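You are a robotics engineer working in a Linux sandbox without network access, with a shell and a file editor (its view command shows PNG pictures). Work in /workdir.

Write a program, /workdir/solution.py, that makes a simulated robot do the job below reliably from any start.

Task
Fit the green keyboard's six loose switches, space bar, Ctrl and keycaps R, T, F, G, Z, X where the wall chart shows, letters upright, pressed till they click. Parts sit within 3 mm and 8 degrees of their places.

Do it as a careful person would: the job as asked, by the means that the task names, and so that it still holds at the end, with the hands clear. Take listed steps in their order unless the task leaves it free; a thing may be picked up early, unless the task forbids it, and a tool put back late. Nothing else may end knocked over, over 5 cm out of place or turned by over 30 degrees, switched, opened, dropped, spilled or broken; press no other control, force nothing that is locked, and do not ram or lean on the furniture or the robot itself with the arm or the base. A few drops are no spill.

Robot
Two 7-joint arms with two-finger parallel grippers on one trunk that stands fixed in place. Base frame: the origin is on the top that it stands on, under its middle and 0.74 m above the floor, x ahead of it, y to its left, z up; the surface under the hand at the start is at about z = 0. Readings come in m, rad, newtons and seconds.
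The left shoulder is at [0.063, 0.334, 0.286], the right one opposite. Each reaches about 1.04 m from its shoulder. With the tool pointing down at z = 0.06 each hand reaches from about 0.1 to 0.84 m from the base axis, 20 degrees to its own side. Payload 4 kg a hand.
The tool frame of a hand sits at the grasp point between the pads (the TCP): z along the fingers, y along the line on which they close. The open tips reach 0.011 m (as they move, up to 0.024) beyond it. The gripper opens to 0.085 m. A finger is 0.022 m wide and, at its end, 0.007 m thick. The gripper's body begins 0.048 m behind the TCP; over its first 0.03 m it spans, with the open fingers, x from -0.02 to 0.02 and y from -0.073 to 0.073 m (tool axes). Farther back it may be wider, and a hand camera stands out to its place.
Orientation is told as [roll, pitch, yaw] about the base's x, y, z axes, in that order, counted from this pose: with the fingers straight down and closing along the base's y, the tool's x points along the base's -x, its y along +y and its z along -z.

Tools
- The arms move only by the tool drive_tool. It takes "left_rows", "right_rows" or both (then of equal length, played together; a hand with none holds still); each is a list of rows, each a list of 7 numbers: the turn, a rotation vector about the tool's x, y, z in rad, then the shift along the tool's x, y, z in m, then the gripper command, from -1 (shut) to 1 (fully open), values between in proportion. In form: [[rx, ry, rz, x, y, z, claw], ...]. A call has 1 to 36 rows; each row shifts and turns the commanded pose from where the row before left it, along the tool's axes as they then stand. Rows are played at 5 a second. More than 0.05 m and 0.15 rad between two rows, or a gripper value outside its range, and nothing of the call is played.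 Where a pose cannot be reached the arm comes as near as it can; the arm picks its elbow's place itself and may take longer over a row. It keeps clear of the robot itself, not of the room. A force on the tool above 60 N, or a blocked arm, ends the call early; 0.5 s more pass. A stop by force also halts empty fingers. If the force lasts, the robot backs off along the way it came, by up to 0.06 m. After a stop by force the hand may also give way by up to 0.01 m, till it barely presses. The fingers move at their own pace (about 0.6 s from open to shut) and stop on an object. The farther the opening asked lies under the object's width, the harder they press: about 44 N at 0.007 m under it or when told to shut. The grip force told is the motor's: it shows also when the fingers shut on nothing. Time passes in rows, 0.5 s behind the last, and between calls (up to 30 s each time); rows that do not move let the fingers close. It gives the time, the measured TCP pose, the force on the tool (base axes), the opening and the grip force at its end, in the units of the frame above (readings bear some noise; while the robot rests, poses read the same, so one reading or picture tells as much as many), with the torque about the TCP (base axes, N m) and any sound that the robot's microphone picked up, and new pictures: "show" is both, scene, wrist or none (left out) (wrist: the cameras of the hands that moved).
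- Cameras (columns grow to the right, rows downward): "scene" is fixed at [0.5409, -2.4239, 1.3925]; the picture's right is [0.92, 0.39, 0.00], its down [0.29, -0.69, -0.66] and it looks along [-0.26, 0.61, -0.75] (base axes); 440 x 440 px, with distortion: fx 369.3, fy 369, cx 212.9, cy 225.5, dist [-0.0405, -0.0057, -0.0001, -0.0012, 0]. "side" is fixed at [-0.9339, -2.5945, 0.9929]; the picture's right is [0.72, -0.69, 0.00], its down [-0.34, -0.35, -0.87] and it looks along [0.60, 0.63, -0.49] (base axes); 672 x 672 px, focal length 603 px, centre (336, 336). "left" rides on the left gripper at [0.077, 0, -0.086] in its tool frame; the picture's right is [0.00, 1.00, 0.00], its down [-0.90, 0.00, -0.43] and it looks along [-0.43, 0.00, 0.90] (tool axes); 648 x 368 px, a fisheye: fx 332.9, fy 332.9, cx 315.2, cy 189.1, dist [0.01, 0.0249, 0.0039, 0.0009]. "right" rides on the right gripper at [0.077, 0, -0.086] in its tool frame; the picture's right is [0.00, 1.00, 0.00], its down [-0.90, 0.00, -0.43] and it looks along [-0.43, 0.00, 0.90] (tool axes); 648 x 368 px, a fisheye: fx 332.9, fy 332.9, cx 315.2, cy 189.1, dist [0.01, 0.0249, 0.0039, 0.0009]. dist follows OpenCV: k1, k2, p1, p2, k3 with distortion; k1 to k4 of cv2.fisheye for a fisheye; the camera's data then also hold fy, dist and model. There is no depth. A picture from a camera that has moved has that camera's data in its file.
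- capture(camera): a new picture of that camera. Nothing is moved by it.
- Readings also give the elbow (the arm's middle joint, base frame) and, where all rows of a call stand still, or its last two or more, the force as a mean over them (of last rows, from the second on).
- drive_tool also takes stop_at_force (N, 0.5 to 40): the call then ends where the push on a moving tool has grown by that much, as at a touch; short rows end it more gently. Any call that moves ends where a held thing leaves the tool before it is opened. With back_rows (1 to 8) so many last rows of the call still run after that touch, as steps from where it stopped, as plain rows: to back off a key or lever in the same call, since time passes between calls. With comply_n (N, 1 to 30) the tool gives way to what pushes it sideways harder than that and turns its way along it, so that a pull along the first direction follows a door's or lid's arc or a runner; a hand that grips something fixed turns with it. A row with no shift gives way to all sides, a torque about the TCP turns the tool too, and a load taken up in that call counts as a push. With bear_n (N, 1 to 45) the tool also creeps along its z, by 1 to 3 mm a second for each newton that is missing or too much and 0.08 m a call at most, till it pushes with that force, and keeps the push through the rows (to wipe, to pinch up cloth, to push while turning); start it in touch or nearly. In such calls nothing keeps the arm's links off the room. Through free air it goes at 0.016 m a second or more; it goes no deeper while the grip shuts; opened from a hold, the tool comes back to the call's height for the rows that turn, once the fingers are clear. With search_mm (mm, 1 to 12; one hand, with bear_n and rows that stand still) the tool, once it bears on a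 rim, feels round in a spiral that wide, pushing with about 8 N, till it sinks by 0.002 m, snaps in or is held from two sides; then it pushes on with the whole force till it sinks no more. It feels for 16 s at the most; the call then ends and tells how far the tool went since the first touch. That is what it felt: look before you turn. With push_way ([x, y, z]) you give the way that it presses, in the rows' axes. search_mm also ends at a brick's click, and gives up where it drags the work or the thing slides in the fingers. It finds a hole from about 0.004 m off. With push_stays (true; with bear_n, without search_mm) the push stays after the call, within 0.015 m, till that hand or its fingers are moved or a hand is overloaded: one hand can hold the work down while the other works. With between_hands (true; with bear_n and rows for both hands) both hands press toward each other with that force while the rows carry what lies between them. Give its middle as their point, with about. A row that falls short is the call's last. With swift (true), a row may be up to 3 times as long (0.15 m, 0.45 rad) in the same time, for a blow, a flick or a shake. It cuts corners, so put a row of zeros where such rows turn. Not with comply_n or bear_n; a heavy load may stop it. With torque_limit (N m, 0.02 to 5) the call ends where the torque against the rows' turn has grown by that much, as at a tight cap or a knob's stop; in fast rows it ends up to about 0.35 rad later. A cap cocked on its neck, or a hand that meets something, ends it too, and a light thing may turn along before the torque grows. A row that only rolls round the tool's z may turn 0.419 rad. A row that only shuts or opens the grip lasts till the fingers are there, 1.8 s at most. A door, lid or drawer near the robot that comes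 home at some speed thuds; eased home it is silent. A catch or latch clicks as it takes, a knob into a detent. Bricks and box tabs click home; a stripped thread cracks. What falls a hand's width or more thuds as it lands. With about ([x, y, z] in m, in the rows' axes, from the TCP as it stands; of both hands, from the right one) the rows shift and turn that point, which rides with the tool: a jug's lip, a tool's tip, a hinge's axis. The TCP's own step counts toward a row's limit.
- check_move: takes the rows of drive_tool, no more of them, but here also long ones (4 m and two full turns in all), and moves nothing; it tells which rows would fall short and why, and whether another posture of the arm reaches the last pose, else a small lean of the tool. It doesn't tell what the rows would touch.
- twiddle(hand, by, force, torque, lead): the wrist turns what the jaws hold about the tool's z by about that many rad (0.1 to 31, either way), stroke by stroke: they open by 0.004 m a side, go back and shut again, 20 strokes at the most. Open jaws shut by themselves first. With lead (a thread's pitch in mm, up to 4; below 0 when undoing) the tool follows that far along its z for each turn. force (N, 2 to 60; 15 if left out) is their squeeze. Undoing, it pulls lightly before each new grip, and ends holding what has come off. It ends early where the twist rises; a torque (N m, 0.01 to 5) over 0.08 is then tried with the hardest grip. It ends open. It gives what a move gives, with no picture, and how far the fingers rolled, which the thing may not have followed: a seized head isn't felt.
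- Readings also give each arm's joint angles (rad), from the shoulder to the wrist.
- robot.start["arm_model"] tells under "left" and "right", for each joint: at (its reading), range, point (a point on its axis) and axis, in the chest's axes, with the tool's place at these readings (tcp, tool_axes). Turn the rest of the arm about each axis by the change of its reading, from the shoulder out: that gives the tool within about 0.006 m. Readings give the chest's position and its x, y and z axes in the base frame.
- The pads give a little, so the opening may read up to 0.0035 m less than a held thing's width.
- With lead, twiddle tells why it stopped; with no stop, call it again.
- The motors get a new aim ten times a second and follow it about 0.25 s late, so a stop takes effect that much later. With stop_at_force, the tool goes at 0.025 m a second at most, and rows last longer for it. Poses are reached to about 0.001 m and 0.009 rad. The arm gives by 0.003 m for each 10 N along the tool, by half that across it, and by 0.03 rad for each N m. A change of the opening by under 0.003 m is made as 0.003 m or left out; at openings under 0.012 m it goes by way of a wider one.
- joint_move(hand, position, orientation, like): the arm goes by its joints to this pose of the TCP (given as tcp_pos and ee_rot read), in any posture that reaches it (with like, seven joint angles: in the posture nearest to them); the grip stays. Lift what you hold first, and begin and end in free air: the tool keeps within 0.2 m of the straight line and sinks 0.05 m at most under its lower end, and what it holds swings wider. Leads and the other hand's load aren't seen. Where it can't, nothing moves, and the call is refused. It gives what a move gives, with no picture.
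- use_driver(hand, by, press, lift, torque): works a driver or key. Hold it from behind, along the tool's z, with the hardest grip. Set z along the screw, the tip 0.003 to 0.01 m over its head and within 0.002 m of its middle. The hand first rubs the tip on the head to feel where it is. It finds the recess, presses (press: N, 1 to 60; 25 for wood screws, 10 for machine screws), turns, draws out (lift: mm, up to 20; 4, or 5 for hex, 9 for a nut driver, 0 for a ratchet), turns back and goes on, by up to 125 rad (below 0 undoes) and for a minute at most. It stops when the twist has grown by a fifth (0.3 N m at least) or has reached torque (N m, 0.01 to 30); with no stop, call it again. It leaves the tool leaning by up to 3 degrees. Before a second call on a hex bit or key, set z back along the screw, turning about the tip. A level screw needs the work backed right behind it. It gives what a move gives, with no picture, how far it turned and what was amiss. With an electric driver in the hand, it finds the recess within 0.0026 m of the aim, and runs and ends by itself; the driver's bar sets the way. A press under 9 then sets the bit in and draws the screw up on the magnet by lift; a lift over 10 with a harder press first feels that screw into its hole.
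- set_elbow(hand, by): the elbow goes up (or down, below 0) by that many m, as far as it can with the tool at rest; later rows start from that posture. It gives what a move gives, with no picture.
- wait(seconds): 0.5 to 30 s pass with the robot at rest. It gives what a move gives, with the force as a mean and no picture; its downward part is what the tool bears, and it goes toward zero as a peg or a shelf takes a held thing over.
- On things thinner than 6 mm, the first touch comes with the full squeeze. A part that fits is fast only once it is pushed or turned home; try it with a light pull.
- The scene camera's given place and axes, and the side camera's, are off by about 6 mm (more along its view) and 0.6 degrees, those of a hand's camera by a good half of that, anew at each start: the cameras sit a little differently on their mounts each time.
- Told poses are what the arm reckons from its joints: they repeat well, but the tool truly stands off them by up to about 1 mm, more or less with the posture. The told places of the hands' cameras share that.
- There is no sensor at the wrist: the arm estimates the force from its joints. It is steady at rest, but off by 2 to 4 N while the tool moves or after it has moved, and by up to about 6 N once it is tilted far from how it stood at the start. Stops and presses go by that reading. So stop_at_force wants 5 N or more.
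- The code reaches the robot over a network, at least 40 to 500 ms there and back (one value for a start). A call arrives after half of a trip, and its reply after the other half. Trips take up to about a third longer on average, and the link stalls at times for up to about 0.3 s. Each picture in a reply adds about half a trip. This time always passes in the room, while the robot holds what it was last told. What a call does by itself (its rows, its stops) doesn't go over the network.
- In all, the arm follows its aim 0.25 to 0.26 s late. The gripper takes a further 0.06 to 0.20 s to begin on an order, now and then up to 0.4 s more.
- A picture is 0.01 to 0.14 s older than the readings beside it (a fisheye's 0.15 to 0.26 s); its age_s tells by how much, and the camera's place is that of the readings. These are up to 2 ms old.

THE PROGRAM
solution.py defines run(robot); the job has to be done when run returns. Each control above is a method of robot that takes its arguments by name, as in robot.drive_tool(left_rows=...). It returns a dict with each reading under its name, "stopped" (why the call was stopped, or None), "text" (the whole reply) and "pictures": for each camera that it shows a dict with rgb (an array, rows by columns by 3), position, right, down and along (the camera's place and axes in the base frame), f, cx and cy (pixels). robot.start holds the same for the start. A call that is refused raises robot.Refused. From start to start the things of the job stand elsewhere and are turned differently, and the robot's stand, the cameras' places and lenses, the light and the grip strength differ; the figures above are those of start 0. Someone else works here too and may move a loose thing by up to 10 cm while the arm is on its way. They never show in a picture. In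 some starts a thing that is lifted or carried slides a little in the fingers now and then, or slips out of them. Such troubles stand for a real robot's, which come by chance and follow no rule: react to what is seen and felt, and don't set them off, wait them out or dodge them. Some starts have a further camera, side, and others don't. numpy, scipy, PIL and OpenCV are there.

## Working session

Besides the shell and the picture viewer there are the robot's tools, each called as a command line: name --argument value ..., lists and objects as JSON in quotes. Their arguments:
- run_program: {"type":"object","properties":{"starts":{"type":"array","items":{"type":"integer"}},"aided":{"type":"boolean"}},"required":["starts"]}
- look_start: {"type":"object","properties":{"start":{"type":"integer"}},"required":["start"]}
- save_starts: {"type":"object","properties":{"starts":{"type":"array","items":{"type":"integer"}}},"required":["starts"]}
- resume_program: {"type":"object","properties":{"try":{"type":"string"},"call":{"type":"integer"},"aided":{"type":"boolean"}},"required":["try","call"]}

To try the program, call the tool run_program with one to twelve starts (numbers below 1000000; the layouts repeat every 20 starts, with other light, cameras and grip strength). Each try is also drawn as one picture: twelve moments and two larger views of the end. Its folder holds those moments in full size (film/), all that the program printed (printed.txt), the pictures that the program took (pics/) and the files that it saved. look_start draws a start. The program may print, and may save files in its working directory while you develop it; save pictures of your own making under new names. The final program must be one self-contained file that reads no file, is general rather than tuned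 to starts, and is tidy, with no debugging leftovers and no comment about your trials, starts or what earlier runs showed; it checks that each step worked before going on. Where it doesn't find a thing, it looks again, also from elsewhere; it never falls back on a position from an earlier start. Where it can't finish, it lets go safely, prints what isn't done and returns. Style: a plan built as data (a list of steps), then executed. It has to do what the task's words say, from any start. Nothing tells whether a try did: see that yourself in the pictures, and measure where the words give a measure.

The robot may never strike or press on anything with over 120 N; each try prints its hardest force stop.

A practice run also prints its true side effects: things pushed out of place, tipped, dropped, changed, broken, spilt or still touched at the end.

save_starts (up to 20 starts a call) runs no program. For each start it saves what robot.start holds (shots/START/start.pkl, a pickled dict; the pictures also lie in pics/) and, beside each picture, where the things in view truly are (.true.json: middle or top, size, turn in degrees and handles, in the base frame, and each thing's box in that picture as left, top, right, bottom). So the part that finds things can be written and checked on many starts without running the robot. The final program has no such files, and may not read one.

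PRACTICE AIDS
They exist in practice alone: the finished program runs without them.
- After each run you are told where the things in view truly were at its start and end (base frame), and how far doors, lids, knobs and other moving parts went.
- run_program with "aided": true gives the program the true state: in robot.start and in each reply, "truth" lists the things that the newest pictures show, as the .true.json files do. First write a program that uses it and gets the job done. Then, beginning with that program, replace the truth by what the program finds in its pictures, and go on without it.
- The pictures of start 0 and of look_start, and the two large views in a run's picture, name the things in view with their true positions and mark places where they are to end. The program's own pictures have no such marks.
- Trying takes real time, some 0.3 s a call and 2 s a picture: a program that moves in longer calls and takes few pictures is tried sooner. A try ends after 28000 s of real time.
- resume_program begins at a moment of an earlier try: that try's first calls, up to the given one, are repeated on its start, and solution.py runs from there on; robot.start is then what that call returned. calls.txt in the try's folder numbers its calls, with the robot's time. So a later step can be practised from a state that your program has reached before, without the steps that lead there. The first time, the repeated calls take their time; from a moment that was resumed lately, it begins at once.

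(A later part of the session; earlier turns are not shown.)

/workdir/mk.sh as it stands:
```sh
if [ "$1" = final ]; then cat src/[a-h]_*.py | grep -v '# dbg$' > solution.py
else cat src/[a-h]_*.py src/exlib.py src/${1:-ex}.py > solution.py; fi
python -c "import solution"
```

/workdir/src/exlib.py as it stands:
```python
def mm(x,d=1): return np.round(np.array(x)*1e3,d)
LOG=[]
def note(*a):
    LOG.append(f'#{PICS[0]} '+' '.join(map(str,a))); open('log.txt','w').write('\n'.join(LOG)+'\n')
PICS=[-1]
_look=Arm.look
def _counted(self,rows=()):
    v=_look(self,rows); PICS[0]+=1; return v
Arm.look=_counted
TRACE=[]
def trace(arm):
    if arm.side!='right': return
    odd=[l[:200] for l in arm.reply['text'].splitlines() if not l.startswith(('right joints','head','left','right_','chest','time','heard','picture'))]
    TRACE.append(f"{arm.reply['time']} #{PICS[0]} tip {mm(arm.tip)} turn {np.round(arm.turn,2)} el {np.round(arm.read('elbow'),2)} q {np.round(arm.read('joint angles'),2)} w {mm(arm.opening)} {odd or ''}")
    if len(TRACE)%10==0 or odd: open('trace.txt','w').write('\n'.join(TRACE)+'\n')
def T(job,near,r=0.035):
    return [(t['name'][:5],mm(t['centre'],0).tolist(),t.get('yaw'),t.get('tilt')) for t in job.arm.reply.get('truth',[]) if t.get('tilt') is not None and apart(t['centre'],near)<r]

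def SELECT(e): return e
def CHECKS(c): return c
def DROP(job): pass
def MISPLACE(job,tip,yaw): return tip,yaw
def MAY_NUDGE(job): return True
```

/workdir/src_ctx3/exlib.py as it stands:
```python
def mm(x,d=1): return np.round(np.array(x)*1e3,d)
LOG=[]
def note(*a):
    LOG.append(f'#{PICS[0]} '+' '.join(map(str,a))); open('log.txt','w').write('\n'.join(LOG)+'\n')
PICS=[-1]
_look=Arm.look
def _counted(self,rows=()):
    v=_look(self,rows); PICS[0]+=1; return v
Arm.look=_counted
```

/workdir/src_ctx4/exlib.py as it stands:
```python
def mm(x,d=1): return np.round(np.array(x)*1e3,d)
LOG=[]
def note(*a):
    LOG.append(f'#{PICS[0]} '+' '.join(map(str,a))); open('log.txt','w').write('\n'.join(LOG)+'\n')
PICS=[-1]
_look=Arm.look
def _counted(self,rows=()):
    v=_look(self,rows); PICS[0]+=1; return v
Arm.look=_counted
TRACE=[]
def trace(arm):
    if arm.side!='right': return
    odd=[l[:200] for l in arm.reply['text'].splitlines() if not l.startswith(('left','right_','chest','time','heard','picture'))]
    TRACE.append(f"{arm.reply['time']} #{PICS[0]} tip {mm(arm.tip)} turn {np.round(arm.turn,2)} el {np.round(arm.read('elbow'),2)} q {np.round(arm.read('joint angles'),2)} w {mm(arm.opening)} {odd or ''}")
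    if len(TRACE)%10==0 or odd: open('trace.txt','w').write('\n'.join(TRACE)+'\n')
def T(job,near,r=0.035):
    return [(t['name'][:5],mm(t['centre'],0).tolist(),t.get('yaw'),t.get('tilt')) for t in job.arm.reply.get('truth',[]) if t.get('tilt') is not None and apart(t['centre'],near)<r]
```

```bash
cd /workdir && sed -n 351,700p src/f_job.py
```

```text
        """Roll a part on the bare table over one edge after another until it stands upright; gives the part."""
        kind = self.errand.kind
        forward = bearing(spot) - 1.25       # the yaw at which the wrist can lean farthest
        onward = forward - np.pi / 2         # where a roll leaves the side that lay below
        for _ in range(ROLLS):
            view = self.look_down_on(spot, lowest=0.09 if kind == "Space" else SAFE_HEIGHT)
            middle, yaw, oblong, pale_side = lump_on_table(view, spot, self.tints)
            self.errand.place = top = view.on_level(middle, SHAPES[kind].height)
            part = self.recognise(view, Part(kind, top, yaw), 5 * MM, np.pi)
            other = identify(view, top, LETTERS, 5 * MM)
            part = part or (other if is_sure(other) else None)
            note('  lump', mm(middle), round(yaw, 2), mm(oblong), round(pale_side, 2), part and (part.kind, round(part.score, 2)), T(self, spot))  # dbg
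            if part and self.is_upright(view, part):
                return part
            if kind == "Space":
                break
            if kind in COLOURS:
                heading = pale_side + wrap(yaw - pale_side, np.pi / 2)
            else:
                heading = onward + wrap(yaw - onward, np.pi if oblong > 3 * MM else np.pi / 2)
            yaw = onward + wrap(heading - onward, np.pi)
            leaned = np.array([forward, LEANS[1], 0])
            self.grab(Grasp(at_height(middle, 2 * MM), full_turn(yaw), top, 0, 32 * MM), 25 * MM)
            self.set_down(at_height(spot, 2 * MM), forward - np.pi * (np.cos(yaw - heading) < 0), 8 * MM)
            self.grab(Grasp(leaned_tip(spot, forward, LEANS[1]), leaned, top, 0, 28 * MM), 32 * MM)
            self.set_down(leaned_tip(spot, onward, LEANS[0]), [onward, LEANS[0], 0], 20 * MM)
        raise Trouble(f"the {kind} does not come to stand upright")

    # ------------------------------------------------------------ getting a fallen part back

    def likeliest_change(self):
        """Look again along the part's way; gives a guess of the part from what has changed there."""
        errand, guesses = self.errand, []
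        views = sorted(errand.before, key=lambda view: apart(view.place + 0.03 * spin(view.yaw)[:, 0], errand.place))
        for count, before in enumerate(views):
            if count >= 2 and any(guess.score > 0.25 for guess in guesses):
                break
            self.arm.set_jaws(9 * MM)
            after = self.arm.look(self.arm.travel(before.tip, before.yaw, before.tip[2]))
            for guess in changed_spots(before, after, errand.kind):
                under = ground(patch(guess.top, 0, 5 * MM, 5 * MM, MM), keyboard_boxes(self.keyboard, guess.top)).max()
                guess.top = after.on_level(guess.top, under + 8 * MM)
                others = errand.left + [part.top for part in self.loose]
                strength = guess.score  # dbg
                guess.score *= 0.55 ** sum(apart(guess.top, place) < 9 * MM for place in others)
                guess.score /= 1 + (apart(guess.top, errand.place) / 0.15) ** 2
                guess.score /= 1 + (apart(guess.top, after.place) / 0.25) ** 2
                if guess.score > 0.1: note('  change', mm(guess.top), round(guess.yaw, 2), round(strength, 2), round(guess.score, 2))  # dbg
                guesses.append(guess)
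        return max((guess for guess in guesses if guess.score > 0.1), key=lambda guess: guess.score, default=None)

    def look_for(self, guess):
        """Look closely where a part may lie; gives it if its face is up (else None), whether it is fit to be
        picked up as it stands, and the boxes around it."""
        view = self.look_at(guess)
        boxes, _ = self.surroundings(view, guess.top)
        support = ground(patch(guess.top, 0, 4 * MM, 4 * MM, MM), boxes).max()
        guess.top = at_height(guess.top, support + SHAPES[guess.kind].height)
        part = self.recognise(view, guess, 7 * MM, np.pi)
        note(' astray', mm(guess.top), part and (part.kind, round(part.score, 2), mm(part.top).tolist()), T(self, guess.top))  # dbg
        known = [other.top for other in self.loose]
        if guess.kind in COLOURS:
            known += [self.keyboard.key(name) for name in set(KEYS) - self.keyboard.sockets]
        if not part or any(apart(part.top, place) < 5 * MM for place in known):
            return None, False, boxes
        return part, not self.keyboard.covers(part.top, 12 * MM) and self.is_upright(view, part), boxes

    def retrieve(self):
        """Find a part that has been touched or dropped, and leave it standing upright off the keyboard."""
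        errand = self.errand
        lost_at = errand.place
        part, ready, boxes = self.look_for(Part(errand.kind, lost_at, self.keyboard.yaw))
        guess = part or self.likeliest_change()
        if not guess:
            return
        if not part:
            part, ready, boxes = self.look_for(guess)
        if not ready or errand.tries % 4 == 3:
            self.salvage(part or guess, bool(part) or errand.kind == "Space", boxes)
            part = self.stand_up(at_height(errand.place, 0))
        self.loose.append(part)
        errand.place = part.top
        if face_of(part.kind) != face_of(errand.kind):
            errand.place = lost_at
            raise Trouble(f"that was the {part.kind}")

    def salvage(self, part, yaw_known, boxes):
        """Take a part from wherever it lies to the bare table."""
        square = part.yaw + np.pi / 2
        yaws = np.arange(-3.3, 0.7, np.pi / 12)
        yaws += wrap(square - yaws[0], np.pi / 12)
        askew = np.abs(wrap(yaws - square, np.pi if part.kind == "Space" else np.pi / 2))
        costs = askew * (30 if yaw_known else 1) * MM + 0.3 * MM * np.abs(yaws + 1 + 0.8 * (self.errand.tries % 3 - 1))
        grasp = plan_salvage(part, boxes, [option for option in zip(yaws, costs) if option[1] < 5 * MM])
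        spot = self.bare_spot(part.kind, part.top, lambda spot: apart(spot, SHOULDER) > 0.35)
        self.errand.left.append(part.top)
        self.grab(grasp)
        self.set_down(at_height(spot, 2 * MM), bearing(spot) - 1.25)

    def free_hand(self):
        """After a trouble: put back what the jaws still hold, and raise them."""
        arm, grasp, errand = self.arm, self.taken_at, self.errand
        try:
            if grasp and arm.grips():
                self.set_down(grasp.tip, grasp.turn)
                errand.place = grasp.top
        finally:
            if self.taken_at:
                errand.place, self.taken_at = arm.tip, None
                errand.placed = errand.kind not in COLOURS and apart(arm.tip, self.keyboard.key(errand.key)) < 10 * MM
            if arm.grips():
                arm.jaws(arm.opening + 4 * MM)
            arm.move(at_height(arm.aim, max(arm.aim[2], SAFE_HEIGHT)), step=0.01, rest=0)

    # ------------------------------------------------------------ fitting

    def sight_keyboard(self, key, offset, turn):
        """Go to a pose near a key, given in the keyboard's frame, and measure the keyboard from there."""
        arm, keyboard = self.arm, self.keyboard
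        marks = keyboard.socket_edges if key in self.chart else keyboard.stem_offsets
        for second_look in (False, True):
            tip = keyboard.to_base(KEYS[key] + offset)
            view = arm.look(arm.travel(tip, keyboard.yaw + turn, tip[2]))
            score, centre, _ = keyboard.match([view], keyboard.centre, 0.11, [keyboard.yaw])
            before = keyboard.centre  # dbg
            unmoved = score > 0.1 and apart(centre, keyboard.centre) < 5 * MM
            if unmoved and (keyboard.refine(view, marks) or second_look):
                note('  kb', round(score, 2), mm(keyboard.centre - before)[:2])  # dbg
                return view
            note('  kb lost', round(score, 2), mm(centre - before))  # dbg
            view = arm.look(arm.travel(keyboard.to_base(np.array([0.03, 0, 0.18])), keyboard.yaw))
            keyboard.refine(self.find_keyboard([view]), keyboard.socket_edges)
        raise Trouble("the keyboard cannot be measured")

    def measure_hold(self, view):
        """Where a view shows the part in the jaws, and how far it falls short of showing it well."""
        hold = self.hold
        if not self.arm.grips():
            raise Trouble(f"the {hold.kind} has left the jaws")
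        part = Part(hold.kind, view.tip + view.tool_axes @ hold.top, view.yaw + hold.yaw)
        if hold.kind in COLOURS:
            part, enough = fit_outline(view, part, paleness, (3 * MM, MM, MM)), 0.93
        elif hold.kind == "Space":
            part, enough = fit_outline(view, part, greenness, (4 * MM, 1.5 * MM)), 0.5
        else:
            part = identify(view, part.top, [hold.kind], 4 * MM, part.yaw, 0.3)
            enough = 0.6 if hold.kind == "Ctrl" else 0.75
        top = view.tool_axes.T @ (part.top - view.tip)
        note('  hold', mm(hold.top), mm(top), round(part.score, 2), round(wrap(part.yaw - view.yaw - hold.yaw), 3))  # dbg
        return top, max(enough - part.score, 0) + (abs(top[1]) > 1.5 * MM)

    def update_hold(self, view):
        """Measure the part in the jaws, turning the hand to the light if it lies in shadow."""
        arm, hold, yaw = self.arm, self.hold, self.arm.turn[0]
        sightings = [self.measure_hold(view)]
        for twist in (-0.8, 0.5):
            if sightings[-1][1] and wrist_allows(arm.tip, yaw + twist):
                sightings.append(self.measure_hold(arm.look(arm.rows(arm.aim, yaw + twist))))
        top, doubt = min(sightings, key=lambda sighting: sighting[1])
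        if doubt > 0.12:
            top = hold.top * [1, 0, 1]
        if hold.kind == "Space":
            top[0] = 0
        elif hold.kind not in COLOURS:
            # A keycap that has slid down looks as if it had slid away from the slanted camera; meet it half way.
            top[0] -= np.clip(top[0] - hold.top[0] - MM, 0, MM)
        hold.top = top

    def carry_height(self, key):
        """Height over the plate of the fingertips when the held part just clears what is on its way."""
        keyboard, hold = self.keyboard, self.hold
        way = np.linspace(self.arm.tip, keyboard.key(key), 30)
        over_caps = hold.kind not in COLOURS or any(
            apart(point, keyboard.key(name)) < 0.04 for point in way for name in keyboard.caps)
        return (CAP_TOP if over_caps else STEM) + 4 * MM + SHAPES[hold.kind].height + hold.top[2]

    def bring_over(self, key):
        """Carry the part to its key; gives the hand's yaw there and the way from the tips to the part's top."""
        arm, keyboard, hold = self.arm, self.keyboard, self.hold
        period = np.pi if hold.kind == "Space" else 2 * np.pi
        turn = wrap(-hold.yaw + period / 2 - 0.5, period) - period / 2 + 0.5
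        height = self.carry_height(key)
        camera_outside = key not in self.chart and spin(turn)[:, 0] @ KEYS[key] < -5 * MM
        self.update_hold(self.sight_keyboard(key, height * UP + camera_outside * spin(turn) @ OVERHEAD, turn))
        yaw = keyboard.yaw + turn
        lead = attitude(yaw) @ hold.top
        arm.move(keyboard.key(key, height) - at_height(lead, 0), yaw, step=0.02, rest=0)
        return yaw, lead

    def tap(self, point):
        """Lift the held switch and set it down lightly at a point, coming from one side; gives where it lands."""
        arm = self.arm
        arm.play(arm.rows(at_height(arm.aim, point[2] + 1.5 * MM)) + arm.rows(point + np.array([2, 2, 2]) * MM)
                 + arm.rows(point + 1.5 * MM * UP, step=1.5 * MM) + arm.rows(point - 1.8 * MM * UP, step=1.2 * MM))
        if not arm.grips():
            raise Trouble("the switch has left the jaws")
        return arm.tip

    def insert_switch(self, key):
        """Tap the held switch on the plate, each time where the socket most likely is, until it sinks in."""
        arm, keyboard = self.arm, self.keyboard
        for _ in range(2):
            yaw, lead = self.bring_over(key)
            tip = keyboard.key(key, SWITCH.height) - lead
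            arm.move(tip + 4 * MM * UP, step=0.015, rest=0)
            beside = tip + np.array([1.5, 1.5, 0]) * MM
            landed = self.tap(beside)
            slack, plate = at_height(beside - landed, 0), landed[2]
            # A switch that meets the plate early hangs lower in the jaws, so is farther from the slanted camera.
            tip = at_height(tip + 0.65 * (plate - tip[2]) * attitude(yaw)[:, 0], plate)
            out = [f'dz {mm(plate - beside[2])} slack {mm(slack)[:2]}']  # dbg
            places = patch(np.zeros(3), 0, 2 * MM, 2 * MM, 0.1 * MM)
            likely = 1 / (1 + (np.linalg.norm(places, axis=-1) / (0.6 * MM)) ** 2) ** 2
            for _ in range(TAPS):
                target = tip + places.reshape(-1, 3)[cv2.blur(likely, (5, 5)).argmax()]
                landed = self.tap(at_height(target + slack, plate))
                out.append(' '.join(map(str, mm(target - tip)[:2])) + '>' + ' '.join(map(str, mm(landed - tip))))  # dbg
                if landed[2] < plate - 0.75 * MM:
                    note('  sunk', len(out) - 1, '|'.join(out))  # dbg
                    return self.let_go()
                plate = max(plate, landed[2])
                slack = np.clip(slack + 0.5 * at_height(target - landed, 0), -2.5 * MM, 2.5 * MM)
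                likely[np.all(np.abs(tip + places - landed)[..., :2] < 0.25 * MM, -1)] *= 0.15
            note('  not sunk', '|'.join(out))  # dbg
        raise Trouble(f"the switch does not sink into the socket of {key}")

    def set_keycap(self, key):
        """Let the held keycap down onto its stem, the fingers staying above the keycaps around it."""
        arm, keyboard = self.arm, self.keyboard
        yaw, lead = self.bring_over(key)
        tip = keyboard.key(key, CAP_TOP + MM) - lead
        if key in LETTERS:
            tip[2] = keyboard.centre[2] + CAP_TOP + 0.7 * MM
        tip, yaw = MISPLACE(self, tip, yaw)  # dbg
        arm.settle(tip + 2 * MM * UP)
        arm.move(tip, step=MM)
        note('  set', mm(arm.tip - tip), arm.read("contact_force")[2])  # dbg
        if not arm.grips():
            raise Trouble("the keycap has left the jaws")
        self.let_go()

    def misfit(self, view, kind, key):
        """How a view shows a part to be off its key: shift and turn; None if it does not show it there."""
        keyboard = self.keyboard
        place = Part(kind, keyboard.key(key, HOUSING + MM if kind in COLOURS else CAP_TOP), keyboard.yaw)
        part = self.recognise(view, place, 4 * MM)
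        note('  on key', part and (part.kind, round(part.score, 2), mm(keyboard.to_own(part.top) - KEYS[key])[:2].tolist(), float(round(np.degrees(part.yaw - place.yaw), 1))))  # dbg
        return part and (part.top - place.top, wrap(part.yaw - place.yaw))

    def inspect(self, kind, key):
        self.arm.set_jaws(0)
        return self.misfit(self.sight_keyboard(key, at_height(OVERHEAD, SAFE_HEIGHT - PLATE), 0), kind, key)

    def seat(self, kind, key):
        """Whether a part that was let go sits on its key; a keycap that sits askew is nudged into place."""
        misfit, leeway = self.inspect(kind, key), 0.6 if self.errand.presses else 1.0
        for _ in range(3):
            if kind in COLOURS or not misfit or is_within(misfit, 1.3 * MM * leeway, 4 * leeway):
                break
            if not MAY_NUDGE(self): break  # dbg
            self.nudge(kind, key, *misfit)
            misfit = self.inspect(kind, key)
        return is_within(misfit, 2.6 * MM, 7)

    def poise(self, kind, key, shift=0 * UP, twist=0.0):
        """Bring the shut fingers over a part on its key, clear of the neighbours; gives their place and yaw."""
        arm, keyboard = self.arm, self.keyboard
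        above = (STEM if kind in COLOURS else CAP_TOP) + 4 * MM
        tip = keyboard.to_base(KEYS[key] + [*np.multiply(PRESS_ASIDE.get(key, (0, 0)), MM), above])
        yaw = keyboard.yaw - np.pi / 2 * (kind in COLOURS or key in ("Space", "Ctrl", "X"))
        arm.set_jaws(0)
        arm.play(arm.travel(tip + shift + 5 * MM * UP, yaw + twist), 0)
        arm.settle(tip + shift)
        return tip, yaw

    def nudge(self, kind, key, shift, twist):
        """Slide a keycap on its stem, which is pushed only part of the way down."""
        tip, yaw = self.poise(kind, key, shift, twist)
        light = self.keyboard.centre[2] + CAP_TOP - 0.7 * MM
        self.arm.lower_to(at_height(tip + shift, light))
        self.arm.settle(at_height(tip, light), yaw)
        note('  nudge', mm(self.arm.tip - at_height(tip, light)), self.arm.read("contact_force"))  # dbg
        self.arm.move(tip, step=2 * MM, rest=0)

    def press(self, kind, key):
        """Press ever harder until the part snaps in."""
        arm = self.arm
        tip, _ = self.poise(kind, key)
        seated = self.keyboard.centre[2] + (HOUSING if kind in COLOURS else CAP_TOP - 3 * MM)
        arm.heard = ""
        out = []  # dbg
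        for overtravel in np.array([2, 5, 7, 9, 11, 13]) * MM:
            arm.move(at_height(tip, seated - overtravel), step=2 * MM)
            out.append((float(mm(arm.tip[2] - self.keyboard.centre[2])), float(arm.read("contact_force")[2])))  # dbg
            if "snap" in arm.heard:
                break
        note('  press', arm.heard, out)  # dbg
        arm.move(tip, step=4 * MM, rest=0)
        if "snap" not in arm.heard:
            self.errand.presses += 1
            self.errand.placed = self.errand.presses % 3 > 0
            raise Trouble(f"{key} did not click home")

    def fit(self, errand):
        """One try at fitting a part; it goes on from where the try before has left the part."""
        self.errand, kind, key = errand, errand.kind, errand.key
        note('==', kind, key, errand.tries, self.arm.reply['time'])  # dbg
        try:
            self.arm.keep_elbow_up()
            if not (errand.placed and self.seat(kind, key)):
                errand.placed = False
                if errand.place is not None:
                    self.retrieve()
                self.pick_up()
                DROP(self)  # dbg
                (self.insert_switch if kind in COLOURS else self.set_keycap)(key)
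                errand.placed, errand.place = True, self.keyboard.key(key)
                if not self.seat(kind, key):
                    raise Trouble("it does not sit on its key")
            self.press(kind, key)
        finally:
            errand.tries += 1
        (self.keyboard.sockets.discard if kind in COLOURS else self.keyboard.caps.add)(key)

    def check(self, errand):
        if not is_within(self.inspect(errand.kind, errand.key), 3 * MM, 8):
            raise Trouble("it is not seen in its place")

    def withdraw(self):
        self.arm.play(self.arm.travel(np.array([0.33, -0.12, 0.2]), -0.3))


def is_within(misfit, distance, degrees):
    return bool(misfit) and np.linalg.norm(misfit[0]) < distance and abs(misfit[1]) < np.radians(degrees)
```

```bash
cd /workdir && cat src/e_grasps.py src/d_chart.py
```

```text
# ---------------------------------------------------------------- grasps

PAD_HALF = 11 * MM
# A finger's underside: how far out from the pad's face, how far up from the tip.
FINGER = np.array([(0, 0), (3.6, 0), (7.3, 0), (7.3, 3), (7.3, 6), (10, 6), (13, 6), (13, 12)]) * MM
JAW_PLAY = 1.8 * MM
CAGE_DEPTH = 1.8 * MM
LEANS = (-0.45, 0.85)                        # most that the hand leans near the table, to the camera's side and back


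@dataclass
class Box:
    """Something that the fingers have to keep clear of."""
    top: np.ndarray
    yaw: float
    half: tuple

    def clearance(self, points):
        own = (points - self.top) @ spin(self.yaw)
        return np.maximum((np.abs(own[..., :2]) - self.half).max(-1), own[..., 2] + 0.7 * MM)

    def covers(self, points):
        return np.all(np.abs((points - self.top) @ spin(self.yaw))[..., :2] < np.add(self.half, MM), -1)


def part_box(part):
    stem = (STEM - HOUSING) * UP if part.kind in COLOURS else 0
    return [Box(part.top, part.yaw, SHAPES[part.kind].foot), Box(part.top + stem, part.yaw, (2 * MM, 2 * MM))]


def tray_boxes(tray):
    """A tray's floor and its four walls."""
    length, width = SHAPES["tray"].foot
    wall = 2 * MM
    return [Box(at_height(tray.top, TRAY_FLOOR), tray.yaw, (length, width))] + [
        Box(tray.top + spin(tray.yaw) @ np.multiply(side, shift), tray.yaw, half) for side in (-1, 1)
        for shift, half in (([length + wall, 0, 0], (wall, width + 2 * wall)),
                            ([0, width + wall, 0], (length + 2 * wall, wall)))]


def keyboard_boxes(keyboard, point):
    """The keyboard's plate and rim, and what is fitted to it near a point."""
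    def box(place, height, half):
        return Box(keyboard.to_base(at_height(place, height)), keyboard.yaw, half)

    middle, half = (RIM_OUTER + RIM_INNER) / 2, (RIM_OUTER - RIM_INNER) / 2
    boxes = [box((0, 0), 0, RIM_OUTER)]
    for side in (-1, 1):
        boxes += [box((side * middle[0], 0), RIM, (half[0], RIM_OUTER[1])),
                  box((0, side * middle[1]), RIM, (RIM_OUTER[0], half[1]))]
    for name in set(KEYS) - keyboard.sockets:
        if name in keyboard.caps:
            boxes.append(box(KEYS[name], CAP_TOP, SHAPES.get(name, KEYCAP).foot))
        elif apart(keyboard.key(name), point) < 0.06:
            boxes += [box(KEYS[name], HOUSING, SWITCH.foot), box(KEYS[name], STEM, (2 * MM, 2 * MM))]
    return boxes


def ground(points, boxes):
    """Height of the highest box under each point; 0 is the table."""
    return np.max([np.where(box.covers(points), box.top[2], 0) for box in boxes] + [0 * points[..., 2]], axis=0)


@dataclass
class Grasp:
    tip: np.ndarray
    turn: np.ndarray
    top: np.ndarray                          # of the part
    width: float                             # of the part between the jaws
    opening: float                           # on the way in

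    def clearance(self, boxes):
        own = np.array([[x, side * (self.opening / 2 + out), -up] for x in np.linspace(-PAD_HALF, PAD_HALF, 11)
                        for side in (-1, 1) for out, up in FINGER])
        points = self.tip + own @ attitude(*self.turn).T
        return min((box.clearance(points).min() for box in boxes), default=1.0)


def width_across(part, yaw):
    """The part's width between jaws at a yaw that is square to it."""
    return 2 * SHAPES[part.kind].foot[int(abs(np.cos(yaw - part.yaw)) > 0.7)]


def rolled_grasp(part, yaw, roll, depth, offset):
    """A grasp from above with the higher finger `depth` down the part's side."""
    width, axes = width_across(part, yaw), attitude(yaw, 0, roll)
    rise = width * abs(np.sin(roll))
    slant = (depth + rise) * np.tan(roll)
    tip = part.top + axes @ [offset, -slant / 2, depth + rise / 2]
    opening = width * np.cos(roll) + abs(slant) + 2 * JAW_PLAY
    return Grasp(tip, np.array([yaw, 0, roll]), part.top, width, opening)


def plan_grasp(part, yaws, boxes, square):
    """The poses of the way in, the last being the one to squeeze at; each yaw comes with a cost.

    A part too near a wall is first caged by its top edges and drawn clear, turning to the yaw `square`.
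    """
    shallowest, deepest = SHAPES[part.kind].grip
    turn = wrap(square - part.yaw, np.pi / 2)

    def room(grasp):
        return min(grasp.clearance(boxes), 1.2 * MM) / MM

    options = []
    for (yaw, yaw_cost), offset in product(yaws, np.array([0, 2.5, -2.5, 5, -5]) * MM):
        cost = yaw_cost + 0.15 * abs(offset) / MM
        for depth in (shallowest, deepest):
            grasp = rolled_grasp(part, yaw, 0.0, depth, offset)
            options.append((4 * room(grasp) + 0.8 * depth / MM - cost, [grasp]))
        for side in (-1, 1):
            entry = max((rolled_grasp(part, yaw, side * roll, CAGE_DEPTH, offset) for roll in (0, 0.07, 0.12, 0.17)),
                        key=room)
            for way in np.arange(4, 13, 2) * MM:
                moved = replace(part, top=part.top - side * way * spin(yaw + turn)[:, 1], yaw=part.yaw + turn)
                grasp = rolled_grasp(moved, yaw + turn, 0.0, deepest, offset)
                merit = 2 * room(entry) + 2 * min(room(entry), 0) + 2 * room(grasp) + 2 * min(room(grasp), 0)
                options.append((merit + 0.8 * deepest / MM - cost - 2.5 - 0.05 * way / MM, [entry, grasp]))
    return max(options, key=lambda option: option[0])[1]


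def leaned_tip(point, yaw, lean):
    """Where the fingertips go to take a part off the table with the hand leaning about the closing line."""
    side = np.sign(lean)
    corner = at_height(point, 1.8 * MM) + side * 4 * MM * spin(yaw)[:, 0]
    return corner + side * PAD_HALF * attitude(yaw, lean)[:, 0]


def plan_fetch(part, least_lean):
    """The least leaning grasp that the arm can reach on a part near its shoulder."""
    quarters = (1, 3) if part.kind == "Space" else range(4)
    yaws = [wrap(part.yaw + quarter * np.pi / 2) - turns for quarter in quarters for turns in (0, 2 * np.pi)]
    for lean, yaw in product(sorted(np.linspace(*LEANS, 28), key=abs), yaws):
        tip, turn, width = leaned_tip(part.top, yaw, lean), np.array([yaw, lean, 0]), width_across(part, yaw)
        if least_lean < abs(lean) and within_reach(tip, turn):
            return Grasp(tip, turn, part.top, width, width + 12 * MM)
    raise Trouble(f"the {part.kind} is out of reach")


def plan_salvage(part, boxes, yaws):
    """A wide grasp from above on a part that lies anyhow, as deep as its surroundings allow."""
    width = 2 * SHAPES[part.kind].foot[0]
    options = []
    for (yaw, cost), spare, offset in product(yaws, np.array([8, 12, 18]) * MM, np.arange(-9, 10, 3) * MM):
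        middle, half = part.top + offset * spin(yaw)[:, 0], (width + spare) / 2
        swept = patch(middle, yaw, half + FINGER[:, 0].max(), PAD_HALF, MM)
        out = np.abs((swept - middle) @ spin(yaw)[:, 1])
        under = ground(swept, boxes) - np.where(out > half + 7.3 * MM, 6 * MM, 0)
        lowest = under[out > width / 2 - 2 * MM].max() + 1.2 * MM
        merit = min(part.top[2] - lowest, 7 * MM) + 0.2 * spare - 0.25 * abs(offset) - cost
        if within_reach(middle, yaw):
            options.append((merit, Grasp(at_height(middle, lowest), full_turn(yaw), part.top, width, width + spare)))
    if not options:
        raise Trouble(f"the {part.kind} is out of reach")
    return max(options, key=lambda option: option[0])[1]


# ---------------------------------------------------------------- the wall chart

SWATCHES = {"red": (-3.17, 7.5), "brown": (-4.1, 7.5)}      # the legend, in key widths


def read_chart(view, sockets):
    """The colour of switch for each socket that the chart marks, or None if it is not made out."""
    step = 1.5 * MM
    up, left = np.mgrid[0.25:-0.25:-step, 0.45:-0.45:-step]
    wall = view.place + np.stack([np.full_like(up, 0.45), left, up], -1)
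    rgb, seen = cv2.GaussianBlur(view.sample(wall), (0, 0), 0.6), view.shows(wall)
    green = seen & (redness(rgb) < np.median(redness(rgb[seen])) - 0.35)
    for contour in cv2.findContours(np.uint8(green), cv2.RETR_EXTERNAL, cv2.CHAIN_APPROX_NONE)[0]:
        middle, size, angle = cv2.minAreaRect(contour)
        if min(size) > 6 and 5 < max(size) / min(size) < 9:
            marks = chart_marks(rgb * seen[..., None], middle, max(size) / 6, wrap(angle, 90), sockets)
            if marks:
                return marks
    return None


def chart_marks(rgb, space_bar, rough_unit, degrees, sockets):
    """The sockets drawn in a colour of the legend, given the space bar's place in the drawing."""
    def square(place, unit, half):
        spread = np.mgrid[-half:half:11j, -half:half:11j].reshape(2, -1).T
        own = (np.asarray(place)[:2] - KEYS["Space"][:2] / PITCH + spread)[:, ::-1] * -unit
        pixels = np.float32(own @ spin(np.radians(degrees))[:2, :2].T + space_bar)
        return cv2.remap(rgb, pixels[None], None, cv2.INTER_LINEAR)[0]

    def tints(place, unit, half):
        """Redness and blueness over a key, against the paper around it."""
        key, around = square(place, unit, half), square(place, unit, 1.0)
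        paper = np.median(around[np.argsort(around[:, 2])[-40:]], axis=0)
        return np.column_stack([hue(key) - hue(paper) for hue in (redness, blueness)])

    def strengths(unit):
        places = [KEYS[name] / PITCH for name in (*LETTERS, "Ctrl")] + list(SWATCHES.values())
        return [np.linalg.norm(tints(place, unit, 0.45), axis=1).mean() for place in places]

    def colour(place, half):
        """How strong the colour is, and its hue as an angle."""
        values = tints(place, unit, half)
        red, blue = np.median(values[np.argsort(values[:, 0])[-40:]], axis=0)
        return red, np.arctan2(red, -blue)

    unit = max(rough_unit * np.linspace(0.93, 1.07, 29), key=lambda unit: sum(strengths(unit)))
    legend = {name: colour(place, 0.25)[1] for name, place in SWATCHES.items()}
    found = {name: colour(KEYS[name] / PITCH, 0.35) for name in sockets}
    ranked = sorted(found, key=found.get, reverse=True)
    if min(strengths(unit)) < 0.25 or found[ranked[SWITCH_COUNT - 1]][0] < found[ranked[SWITCH_COUNT]][0] + 0.06:
        return None
    return {name: min(legend, key=lambda kind: abs(legend[kind] - found[name][1]))
            for name in KEYS if name in ranked[:SWITCH_COUNT]}
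```

```bash
cd /workdir && cp -r src src_ctx5 && sh mk.sh && python chk.py; tail -3 solution.py
```

```text
undefined kind top
unused whole patterns
unused ring socket_edges
unused eye fit_outline
unused rgb genexpr
unused colour chart_marks
unused key tints
unused paper tints
unused wall tray_boxes
unused cost grasp_yaws
[1192, 1336, 1386, 1443, 1479, 1491, 1580, 1678, 1790] 1843
def MISPLACE(job,tip,yaw): return tip,yaw
def MAY_NUDGE(job): return True
PATIENCE=2000
```

run_program --starts '[100,101,102,103,104,105,106,107,108,109,110,111]'

```text
start 100: the program ran to its end; ended at 1087 s after 689 calls; force stops 0; side effects: none; picture: runs/025_start100/film.png
truly, at the start (base frame, m): red key switch middle [0.388, 0.069, 0.01], turned -118.0 degrees; red key switch middle [0.392, 0.035, 0.01], turned -96.0 degrees; red key switch middle [0.398, 0.003, 0.01], turned -85.0 degrees; red key switch middle [0.42, 0.073, 0.01], turned -69.0 degrees; brown key switch middle [0.424, 0.042, 0.01], turned -72.0 degrees; brown key switch middle [0.429, 0.006, 0.01], turned -74.0 degrees; letter keycap middle [0.384, 0.22, 0.009], turned -73.0 degrees; letter keycap middle [0.38, 0.184, 0.009], turned -99.0 degrees; letter keycap middle [0.379, 0.151, 0.009], turned -78.0 degrees; letter keycap middle [0.419, 0.217, 0.009], turned -93.0 degrees; letter keycap middle [0.417, 0.182, 0.009], turned -77.0 degrees; letter keycap middle [0.413, 0.146, 0.009], turned -84.0 degrees; space bar middle [0.442, -0.115, 0.005], turned -39.0 degrees; control keycap middle [0.331, -0.145, 0.005], turned 2.0 degrees; kettle lid middle [0.611, 0.404, 0.215], turned to -0.0 degrees (shut 0.0, open 82.0); mug middle [0.375, 0.355, 0.048], turned -105.0 degrees
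truly, at the end (base frame, m): red key switch middle [0.314, 0.024, 0.014], turned -88.0 degrees; red key switch middle [0.314, 0.043, 0.014], turned -88.0 degrees; red key switch middle [0.315, 0.005, 0.014], turned -88.0 degrees; red key switch middle [0.316, -0.023, 0.014], turned -88.0 degrees; brown key switch middle [0.317, -0.052, 0.014], turned -88.0 degrees; brown key switch middle [0.294, 0.052, 0.014], turned -88.0 degrees; letter keycap middle [0.291, 0.147, 0.028], turned -89.0 degrees; letter keycap middle [0.292, 0.128, 0.028], turned -89.0 degrees; letter keycap middle [0.272, 0.142, 0.028], turned -89.0 degrees; letter keycap middle [0.273, 0.123, 0.028], turned -89.0 degrees; letter keycap middle [0.251, 0.188, 0.028], turned -90.0 degrees; letter keycap middle [0.252, 0.169, 0.028], turned -88.0 degrees; space bar middle [0.235, 0.109, 0.028], turned -91.0 degrees; control keycap middle [0.231, 0.228, 0.028], turned -92.0 degrees; home key socket middle [0.317, -0.052, 0.007], slid to -0.0 (shut 0.0, open 0.0); page up key socket middle [0.298, -0.052, 0.007], slid to -0.0 (shut 0.0, open 0.0)
truly, parts that move: kettle lid turns from 0 (shut) to 82 (open) degrees: -0 at the start, -0 to -0 on the way, -0 at the end; desk fan vanes turns from 0 (shut) to 180 (open) degrees: 0 at the start, 0 to 0 on the way, 0 at the end; right key socket slides from 0 (shut) to 0 (open) mm: -0 at the start, -0 to -0 on the way, -0 at the end; end key socket slides from 0 (shut) to 0 (open) mm: -0 at the start, -0 to -0 on the way, -0 at the end; back key socket slides from 0 (shut) to 0 (open) mm: -0 at the start, -0 to 0.1 on the way, -0 at the end; home key socket slides from 0 (shut) to 0 (open) mm: -0 at the start, -0 to 0.3 on the way, -0 at the end; quote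 key socket slides from 0 (shut) to 0 (open) mm: -0 at the start, -0 to -0 on the way, -0 at the end; shift key socket slides from 0 (shut) to 0 (open) mm: -0 at the start, -0 to -0 on the way, -0 at the end
fit the R keycap: something is in the fingers' way
fit the G keycap: something is in the fingers' way
All parts are fitted.

start 101: the program ran to its end; ended at 1100 s after 669 calls; force stops 0; side effects: none; picture: runs/025_start101/film.png
truly, at the start (base frame, m): red key switch middle [0.394, 0.019, 0.01], turned -123.0 degrees; red key switch middle [0.395, -0.016, 0.01], turned -101.0 degrees; red key switch middle [0.399, -0.048, 0.01], turned -90.0 degrees; red key switch middle [0.426, 0.02, 0.01], turned -73.0 degrees; brown key switch middle [0.428, -0.011, 0.01], turned -76.0 degrees; brown key switch middle [0.43, -0.047, 0.01], turned -79.0 degrees; letter keycap middle [0.382, 0.187, 0.009], turned -65.0 degrees; letter keycap middle [0.383, 0.151, 0.009], turned -91.0 degrees; letter keycap middle [0.385, 0.118, 0.009], turned -70.0 degrees; letter keycap middle [0.416, 0.189, 0.009], turned -85.0 degrees; letter keycap middle [0.42, 0.154, 0.009], turned -70.0 degrees; letter keycap middle [0.42, 0.118, 0.009], turned -76.0 degrees; space bar middle [0.383, -0.214, 0.005], turned 96.0 degrees; control keycap middle [0.274, -0.163, 0.005], turned -98.0 degrees; kettle lid middle [0.611, 0.354, 0.215], turned to -0.0 degrees (shut 0.0, open 82.0); kettle switch middle [0.513, 0.302, 0.038], turned to 0.0 degrees (shut 0.0, open 14.0)
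truly, at the end (base frame, m): red key switch middle [0.315, -0.006, 0.014], turned -87.0 degrees; red key switch middle [0.316, -0.025, 0.014], turned -87.0 degrees; red key switch middle [0.316, -0.044, 0.014], turned -88.0 degrees; red key switch middle [0.318, -0.073, 0.014], turned -87.0 degrees; brown key switch middle [0.319, -0.101, 0.014], turned -88.0 degrees; brown key switch middle [0.295, 0.002, 0.014], turned -87.0 degrees; letter keycap middle [0.291, 0.097, 0.028], turned -87.0 degrees; letter keycap middle [0.292, 0.078, 0.028], turned -87.0 degrees; letter keycap middle [0.272, 0.092, 0.028], turned -88.0 degrees; letter keycap middle [0.273, 0.073, 0.028], turned -85.0 degrees; letter keycap middle [0.251, 0.138, 0.028], turned -86.0 degrees; letter keycap middle [0.252, 0.119, 0.028], turned -88.0 degrees; space bar middle [0.236, 0.059, 0.028], turned 90.0 degrees; control keycap middle [0.23, 0.178, 0.028], turned -91.0 degrees; home key socket middle [0.319, -0.101, 0.007], slid to -0.0 (shut 0.0, open 0.0); page up key socket middle [0.3, -0.102, 0.007], slid to -0.0 (shut 0.0, open 0.0)
truly, parts that move: kettle lid turns from 0 (shut) to 82 (open) degrees: -0 at the start, -0 to -0 on the way, -0 at the end; kettle switch turns from 0 (shut) to 14 (open) degrees: 0 at the start, 0 to 0 on the way, 0 at the end; home key socket slides from 0 (shut) to 0 (open) mm: -0 at the start, -0 to -0 on the way, -0 at the end; right key socket slides from 0 (shut) to 0 (open) mm: -0 at the start, -0 to -0 on the way, -0 at the end; end key socket slides from 0 (shut) to 0 (open) mm: -0 at the start, -0 to -0 on the way, -0 at the end; switch stem slides from 0 (shut) to 3 (open) mm: -0 at the start, -0 to 3.2 on the way, -0 at the end; back key socket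 slides from 0 (shut) to 0 (open) mm: -0 at the start, -0 to 0.1 on the way, -0 at the end; backslash key socket slides from 0 (shut) to 0 (open) mm: -0 at the start, -0 to -0 on the way, -0 at the end
fit the Ctrl keycap: the Ctrl is not felt where it was seen
All parts are fitted.

start 102: the program ran to its end; ended at 1053 s after 658 calls; force stops 0; side effects: none; picture: runs/025_start102/film.png
truly, at the start (base frame, m): red key switch middle [0.332, 0.058, 0.01], turned -121.0 degrees; red key switch middle [0.334, 0.023, 0.01], turned -100.0 degrees; red key switch middle [0.337, -0.009, 0.01], turned -89.0 degrees; red key switch middle [0.364, 0.059, 0.01], turned -72.0 degrees; brown key switch middle [0.366, 0.029, 0.01], turned -75.0 degrees; brown key switch middle [0.369, -0.007, 0.01], turned -77.0 degrees; letter keycap middle [0.341, 0.223, 0.009], turned -72.0 degrees; letter keycap middle [0.338, 0.187, 0.009], turned -98.0 degrees; letter keycap middle [0.337, 0.155, 0.009], turned -77.0 degrees; letter keycap middle [0.376, 0.221, 0.009], turned -92.0 degrees; letter keycap middle [0.375, 0.186, 0.009], turned -77.0 degrees; letter keycap middle [0.371, 0.15, 0.009], turned -83.0 degrees; space bar middle [0.264, -0.179, 0.005], turned 64.0 degrees; control keycap middle [0.188, -0.232, 0.005], turned -57.0 degrees; kettle lid middle [0.561, 0.404, 0.215], turned to -0.0 degrees (shut 0.0, open 82.0); kettle middle [0.56, 0.376, 0.114], turned -90.0 degrees
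truly, at the end (base frame, m): red key switch middle [0.266, 0.027, 0.014], turned -87.0 degrees; red key switch middle [0.265, 0.046, 0.014], turned -87.0 degrees; red key switch middle [0.267, 0.008, 0.014], turned -87.0 degrees; red key switch middle [0.268, -0.021, 0.014], turned -87.0 degrees; brown key switch middle [0.269, -0.049, 0.014], turned -87.0 degrees; brown key switch middle [0.245, 0.054, 0.014], turned -87.0 degrees; letter keycap middle [0.241, 0.149, 0.028], turned -89.0 degrees; letter keycap middle [0.242, 0.13, 0.028], turned -88.0 degrees; letter keycap middle [0.222, 0.143, 0.028], turned -87.0 degrees; letter keycap middle [0.223, 0.124, 0.028], turned -87.0 degrees; letter keycap middle [0.201, 0.19, 0.028], turned -86.0 degrees; letter keycap middle [0.202, 0.171, 0.028], turned -88.0 degrees; space bar middle [0.186, 0.111, 0.028], turned 90.0 degrees; control keycap middle [0.18, 0.229, 0.028], turned -91.0 degrees; home key socket middle [0.269, -0.049, 0.007], slid to -0.0 (shut 0.0, open 0.0); page up key socket middle [0.25, -0.05, 0.007], slid to -0.0 (shut 0.0, open 0.0)
truly, parts that move: kettle lid turns from 0 (shut) to 82 (open) degrees: -0 at the start, -0 to -0 on the way, -0 at the end; desk fan vanes turns from 0 (shut) to 180 (open) degrees: 0 at the start, 0 to 0 on the way, 0 at the end; page up key socket slides from 0 (shut) to 0 (open) mm: -0 at the start, -0 to -0 on the way, -0 at the end; page down key socket slides from 0 (shut) to 0 (open) mm: -0 at the start, -0 to -0 on the way, -0 at the end; back key socket slides from 0 (shut) to 0 (open) mm: -0 at the start, -0 to 0.1 on the way, -0 at the end; backslash key socket slides from 0 (shut) to 0 (open) mm: -0 at the start, -0 to -0 on the way, -0 at the end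; quote key socket slides from 0 (shut) to 0 (open) mm: -0 at the start, -0 to -0 on the way, -0 at the end; shift key socket slides from 0 (shut) to 0 (open) mm: -0 at the start, -0 to -0 on the way, -0 at the end
All parts are fitted.

start 103: the program ran to its end; ended at 1217 s after 620 calls; force stops 0; side effects: none; picture: runs/025_start103/film.png
truly, at the start (base frame, m): red key switch middle [0.387, -0.013, 0.01], turned -133.0 degrees; red key switch middle [0.383, -0.047, 0.01], turned -111.0 degrees; red key switch middle [0.38, -0.079, 0.01], turned -100.0 degrees; red key switch middle [0.419, -0.017, 0.01], turned -83.0 degrees; brown key switch middle [0.416, -0.048, 0.01], turned -86.0 degrees; brown key switch middle [0.411, -0.084, 0.01], turned -89.0 degrees; letter keycap middle [0.393, 0.18, 0.009], turned -69.0 degrees; letter keycap middle [0.392, 0.144, 0.009], turned -95.0 degrees; letter keycap middle [0.392, 0.111, 0.009], turned -74.0 degrees; letter keycap middle [0.427, 0.18, 0.009], turned -89.0 degrees; letter keycap middle [0.429, 0.145, 0.009], turned -73.0 degrees; letter keycap middle [0.427, 0.109, 0.009], turned -80.0 degrees; space bar middle [0.216, -0.218, 0.005], turned 51.0 degrees; control keycap middle [0.356, -0.191, 0.005], turned 108.0 degrees; mug middle [0.375, 0.305, 0.048], turned -105.0 degrees; kettle lid middle [0.611, 0.354, 0.215], turned to -0.0 degrees (shut 0.0, open 82.0)
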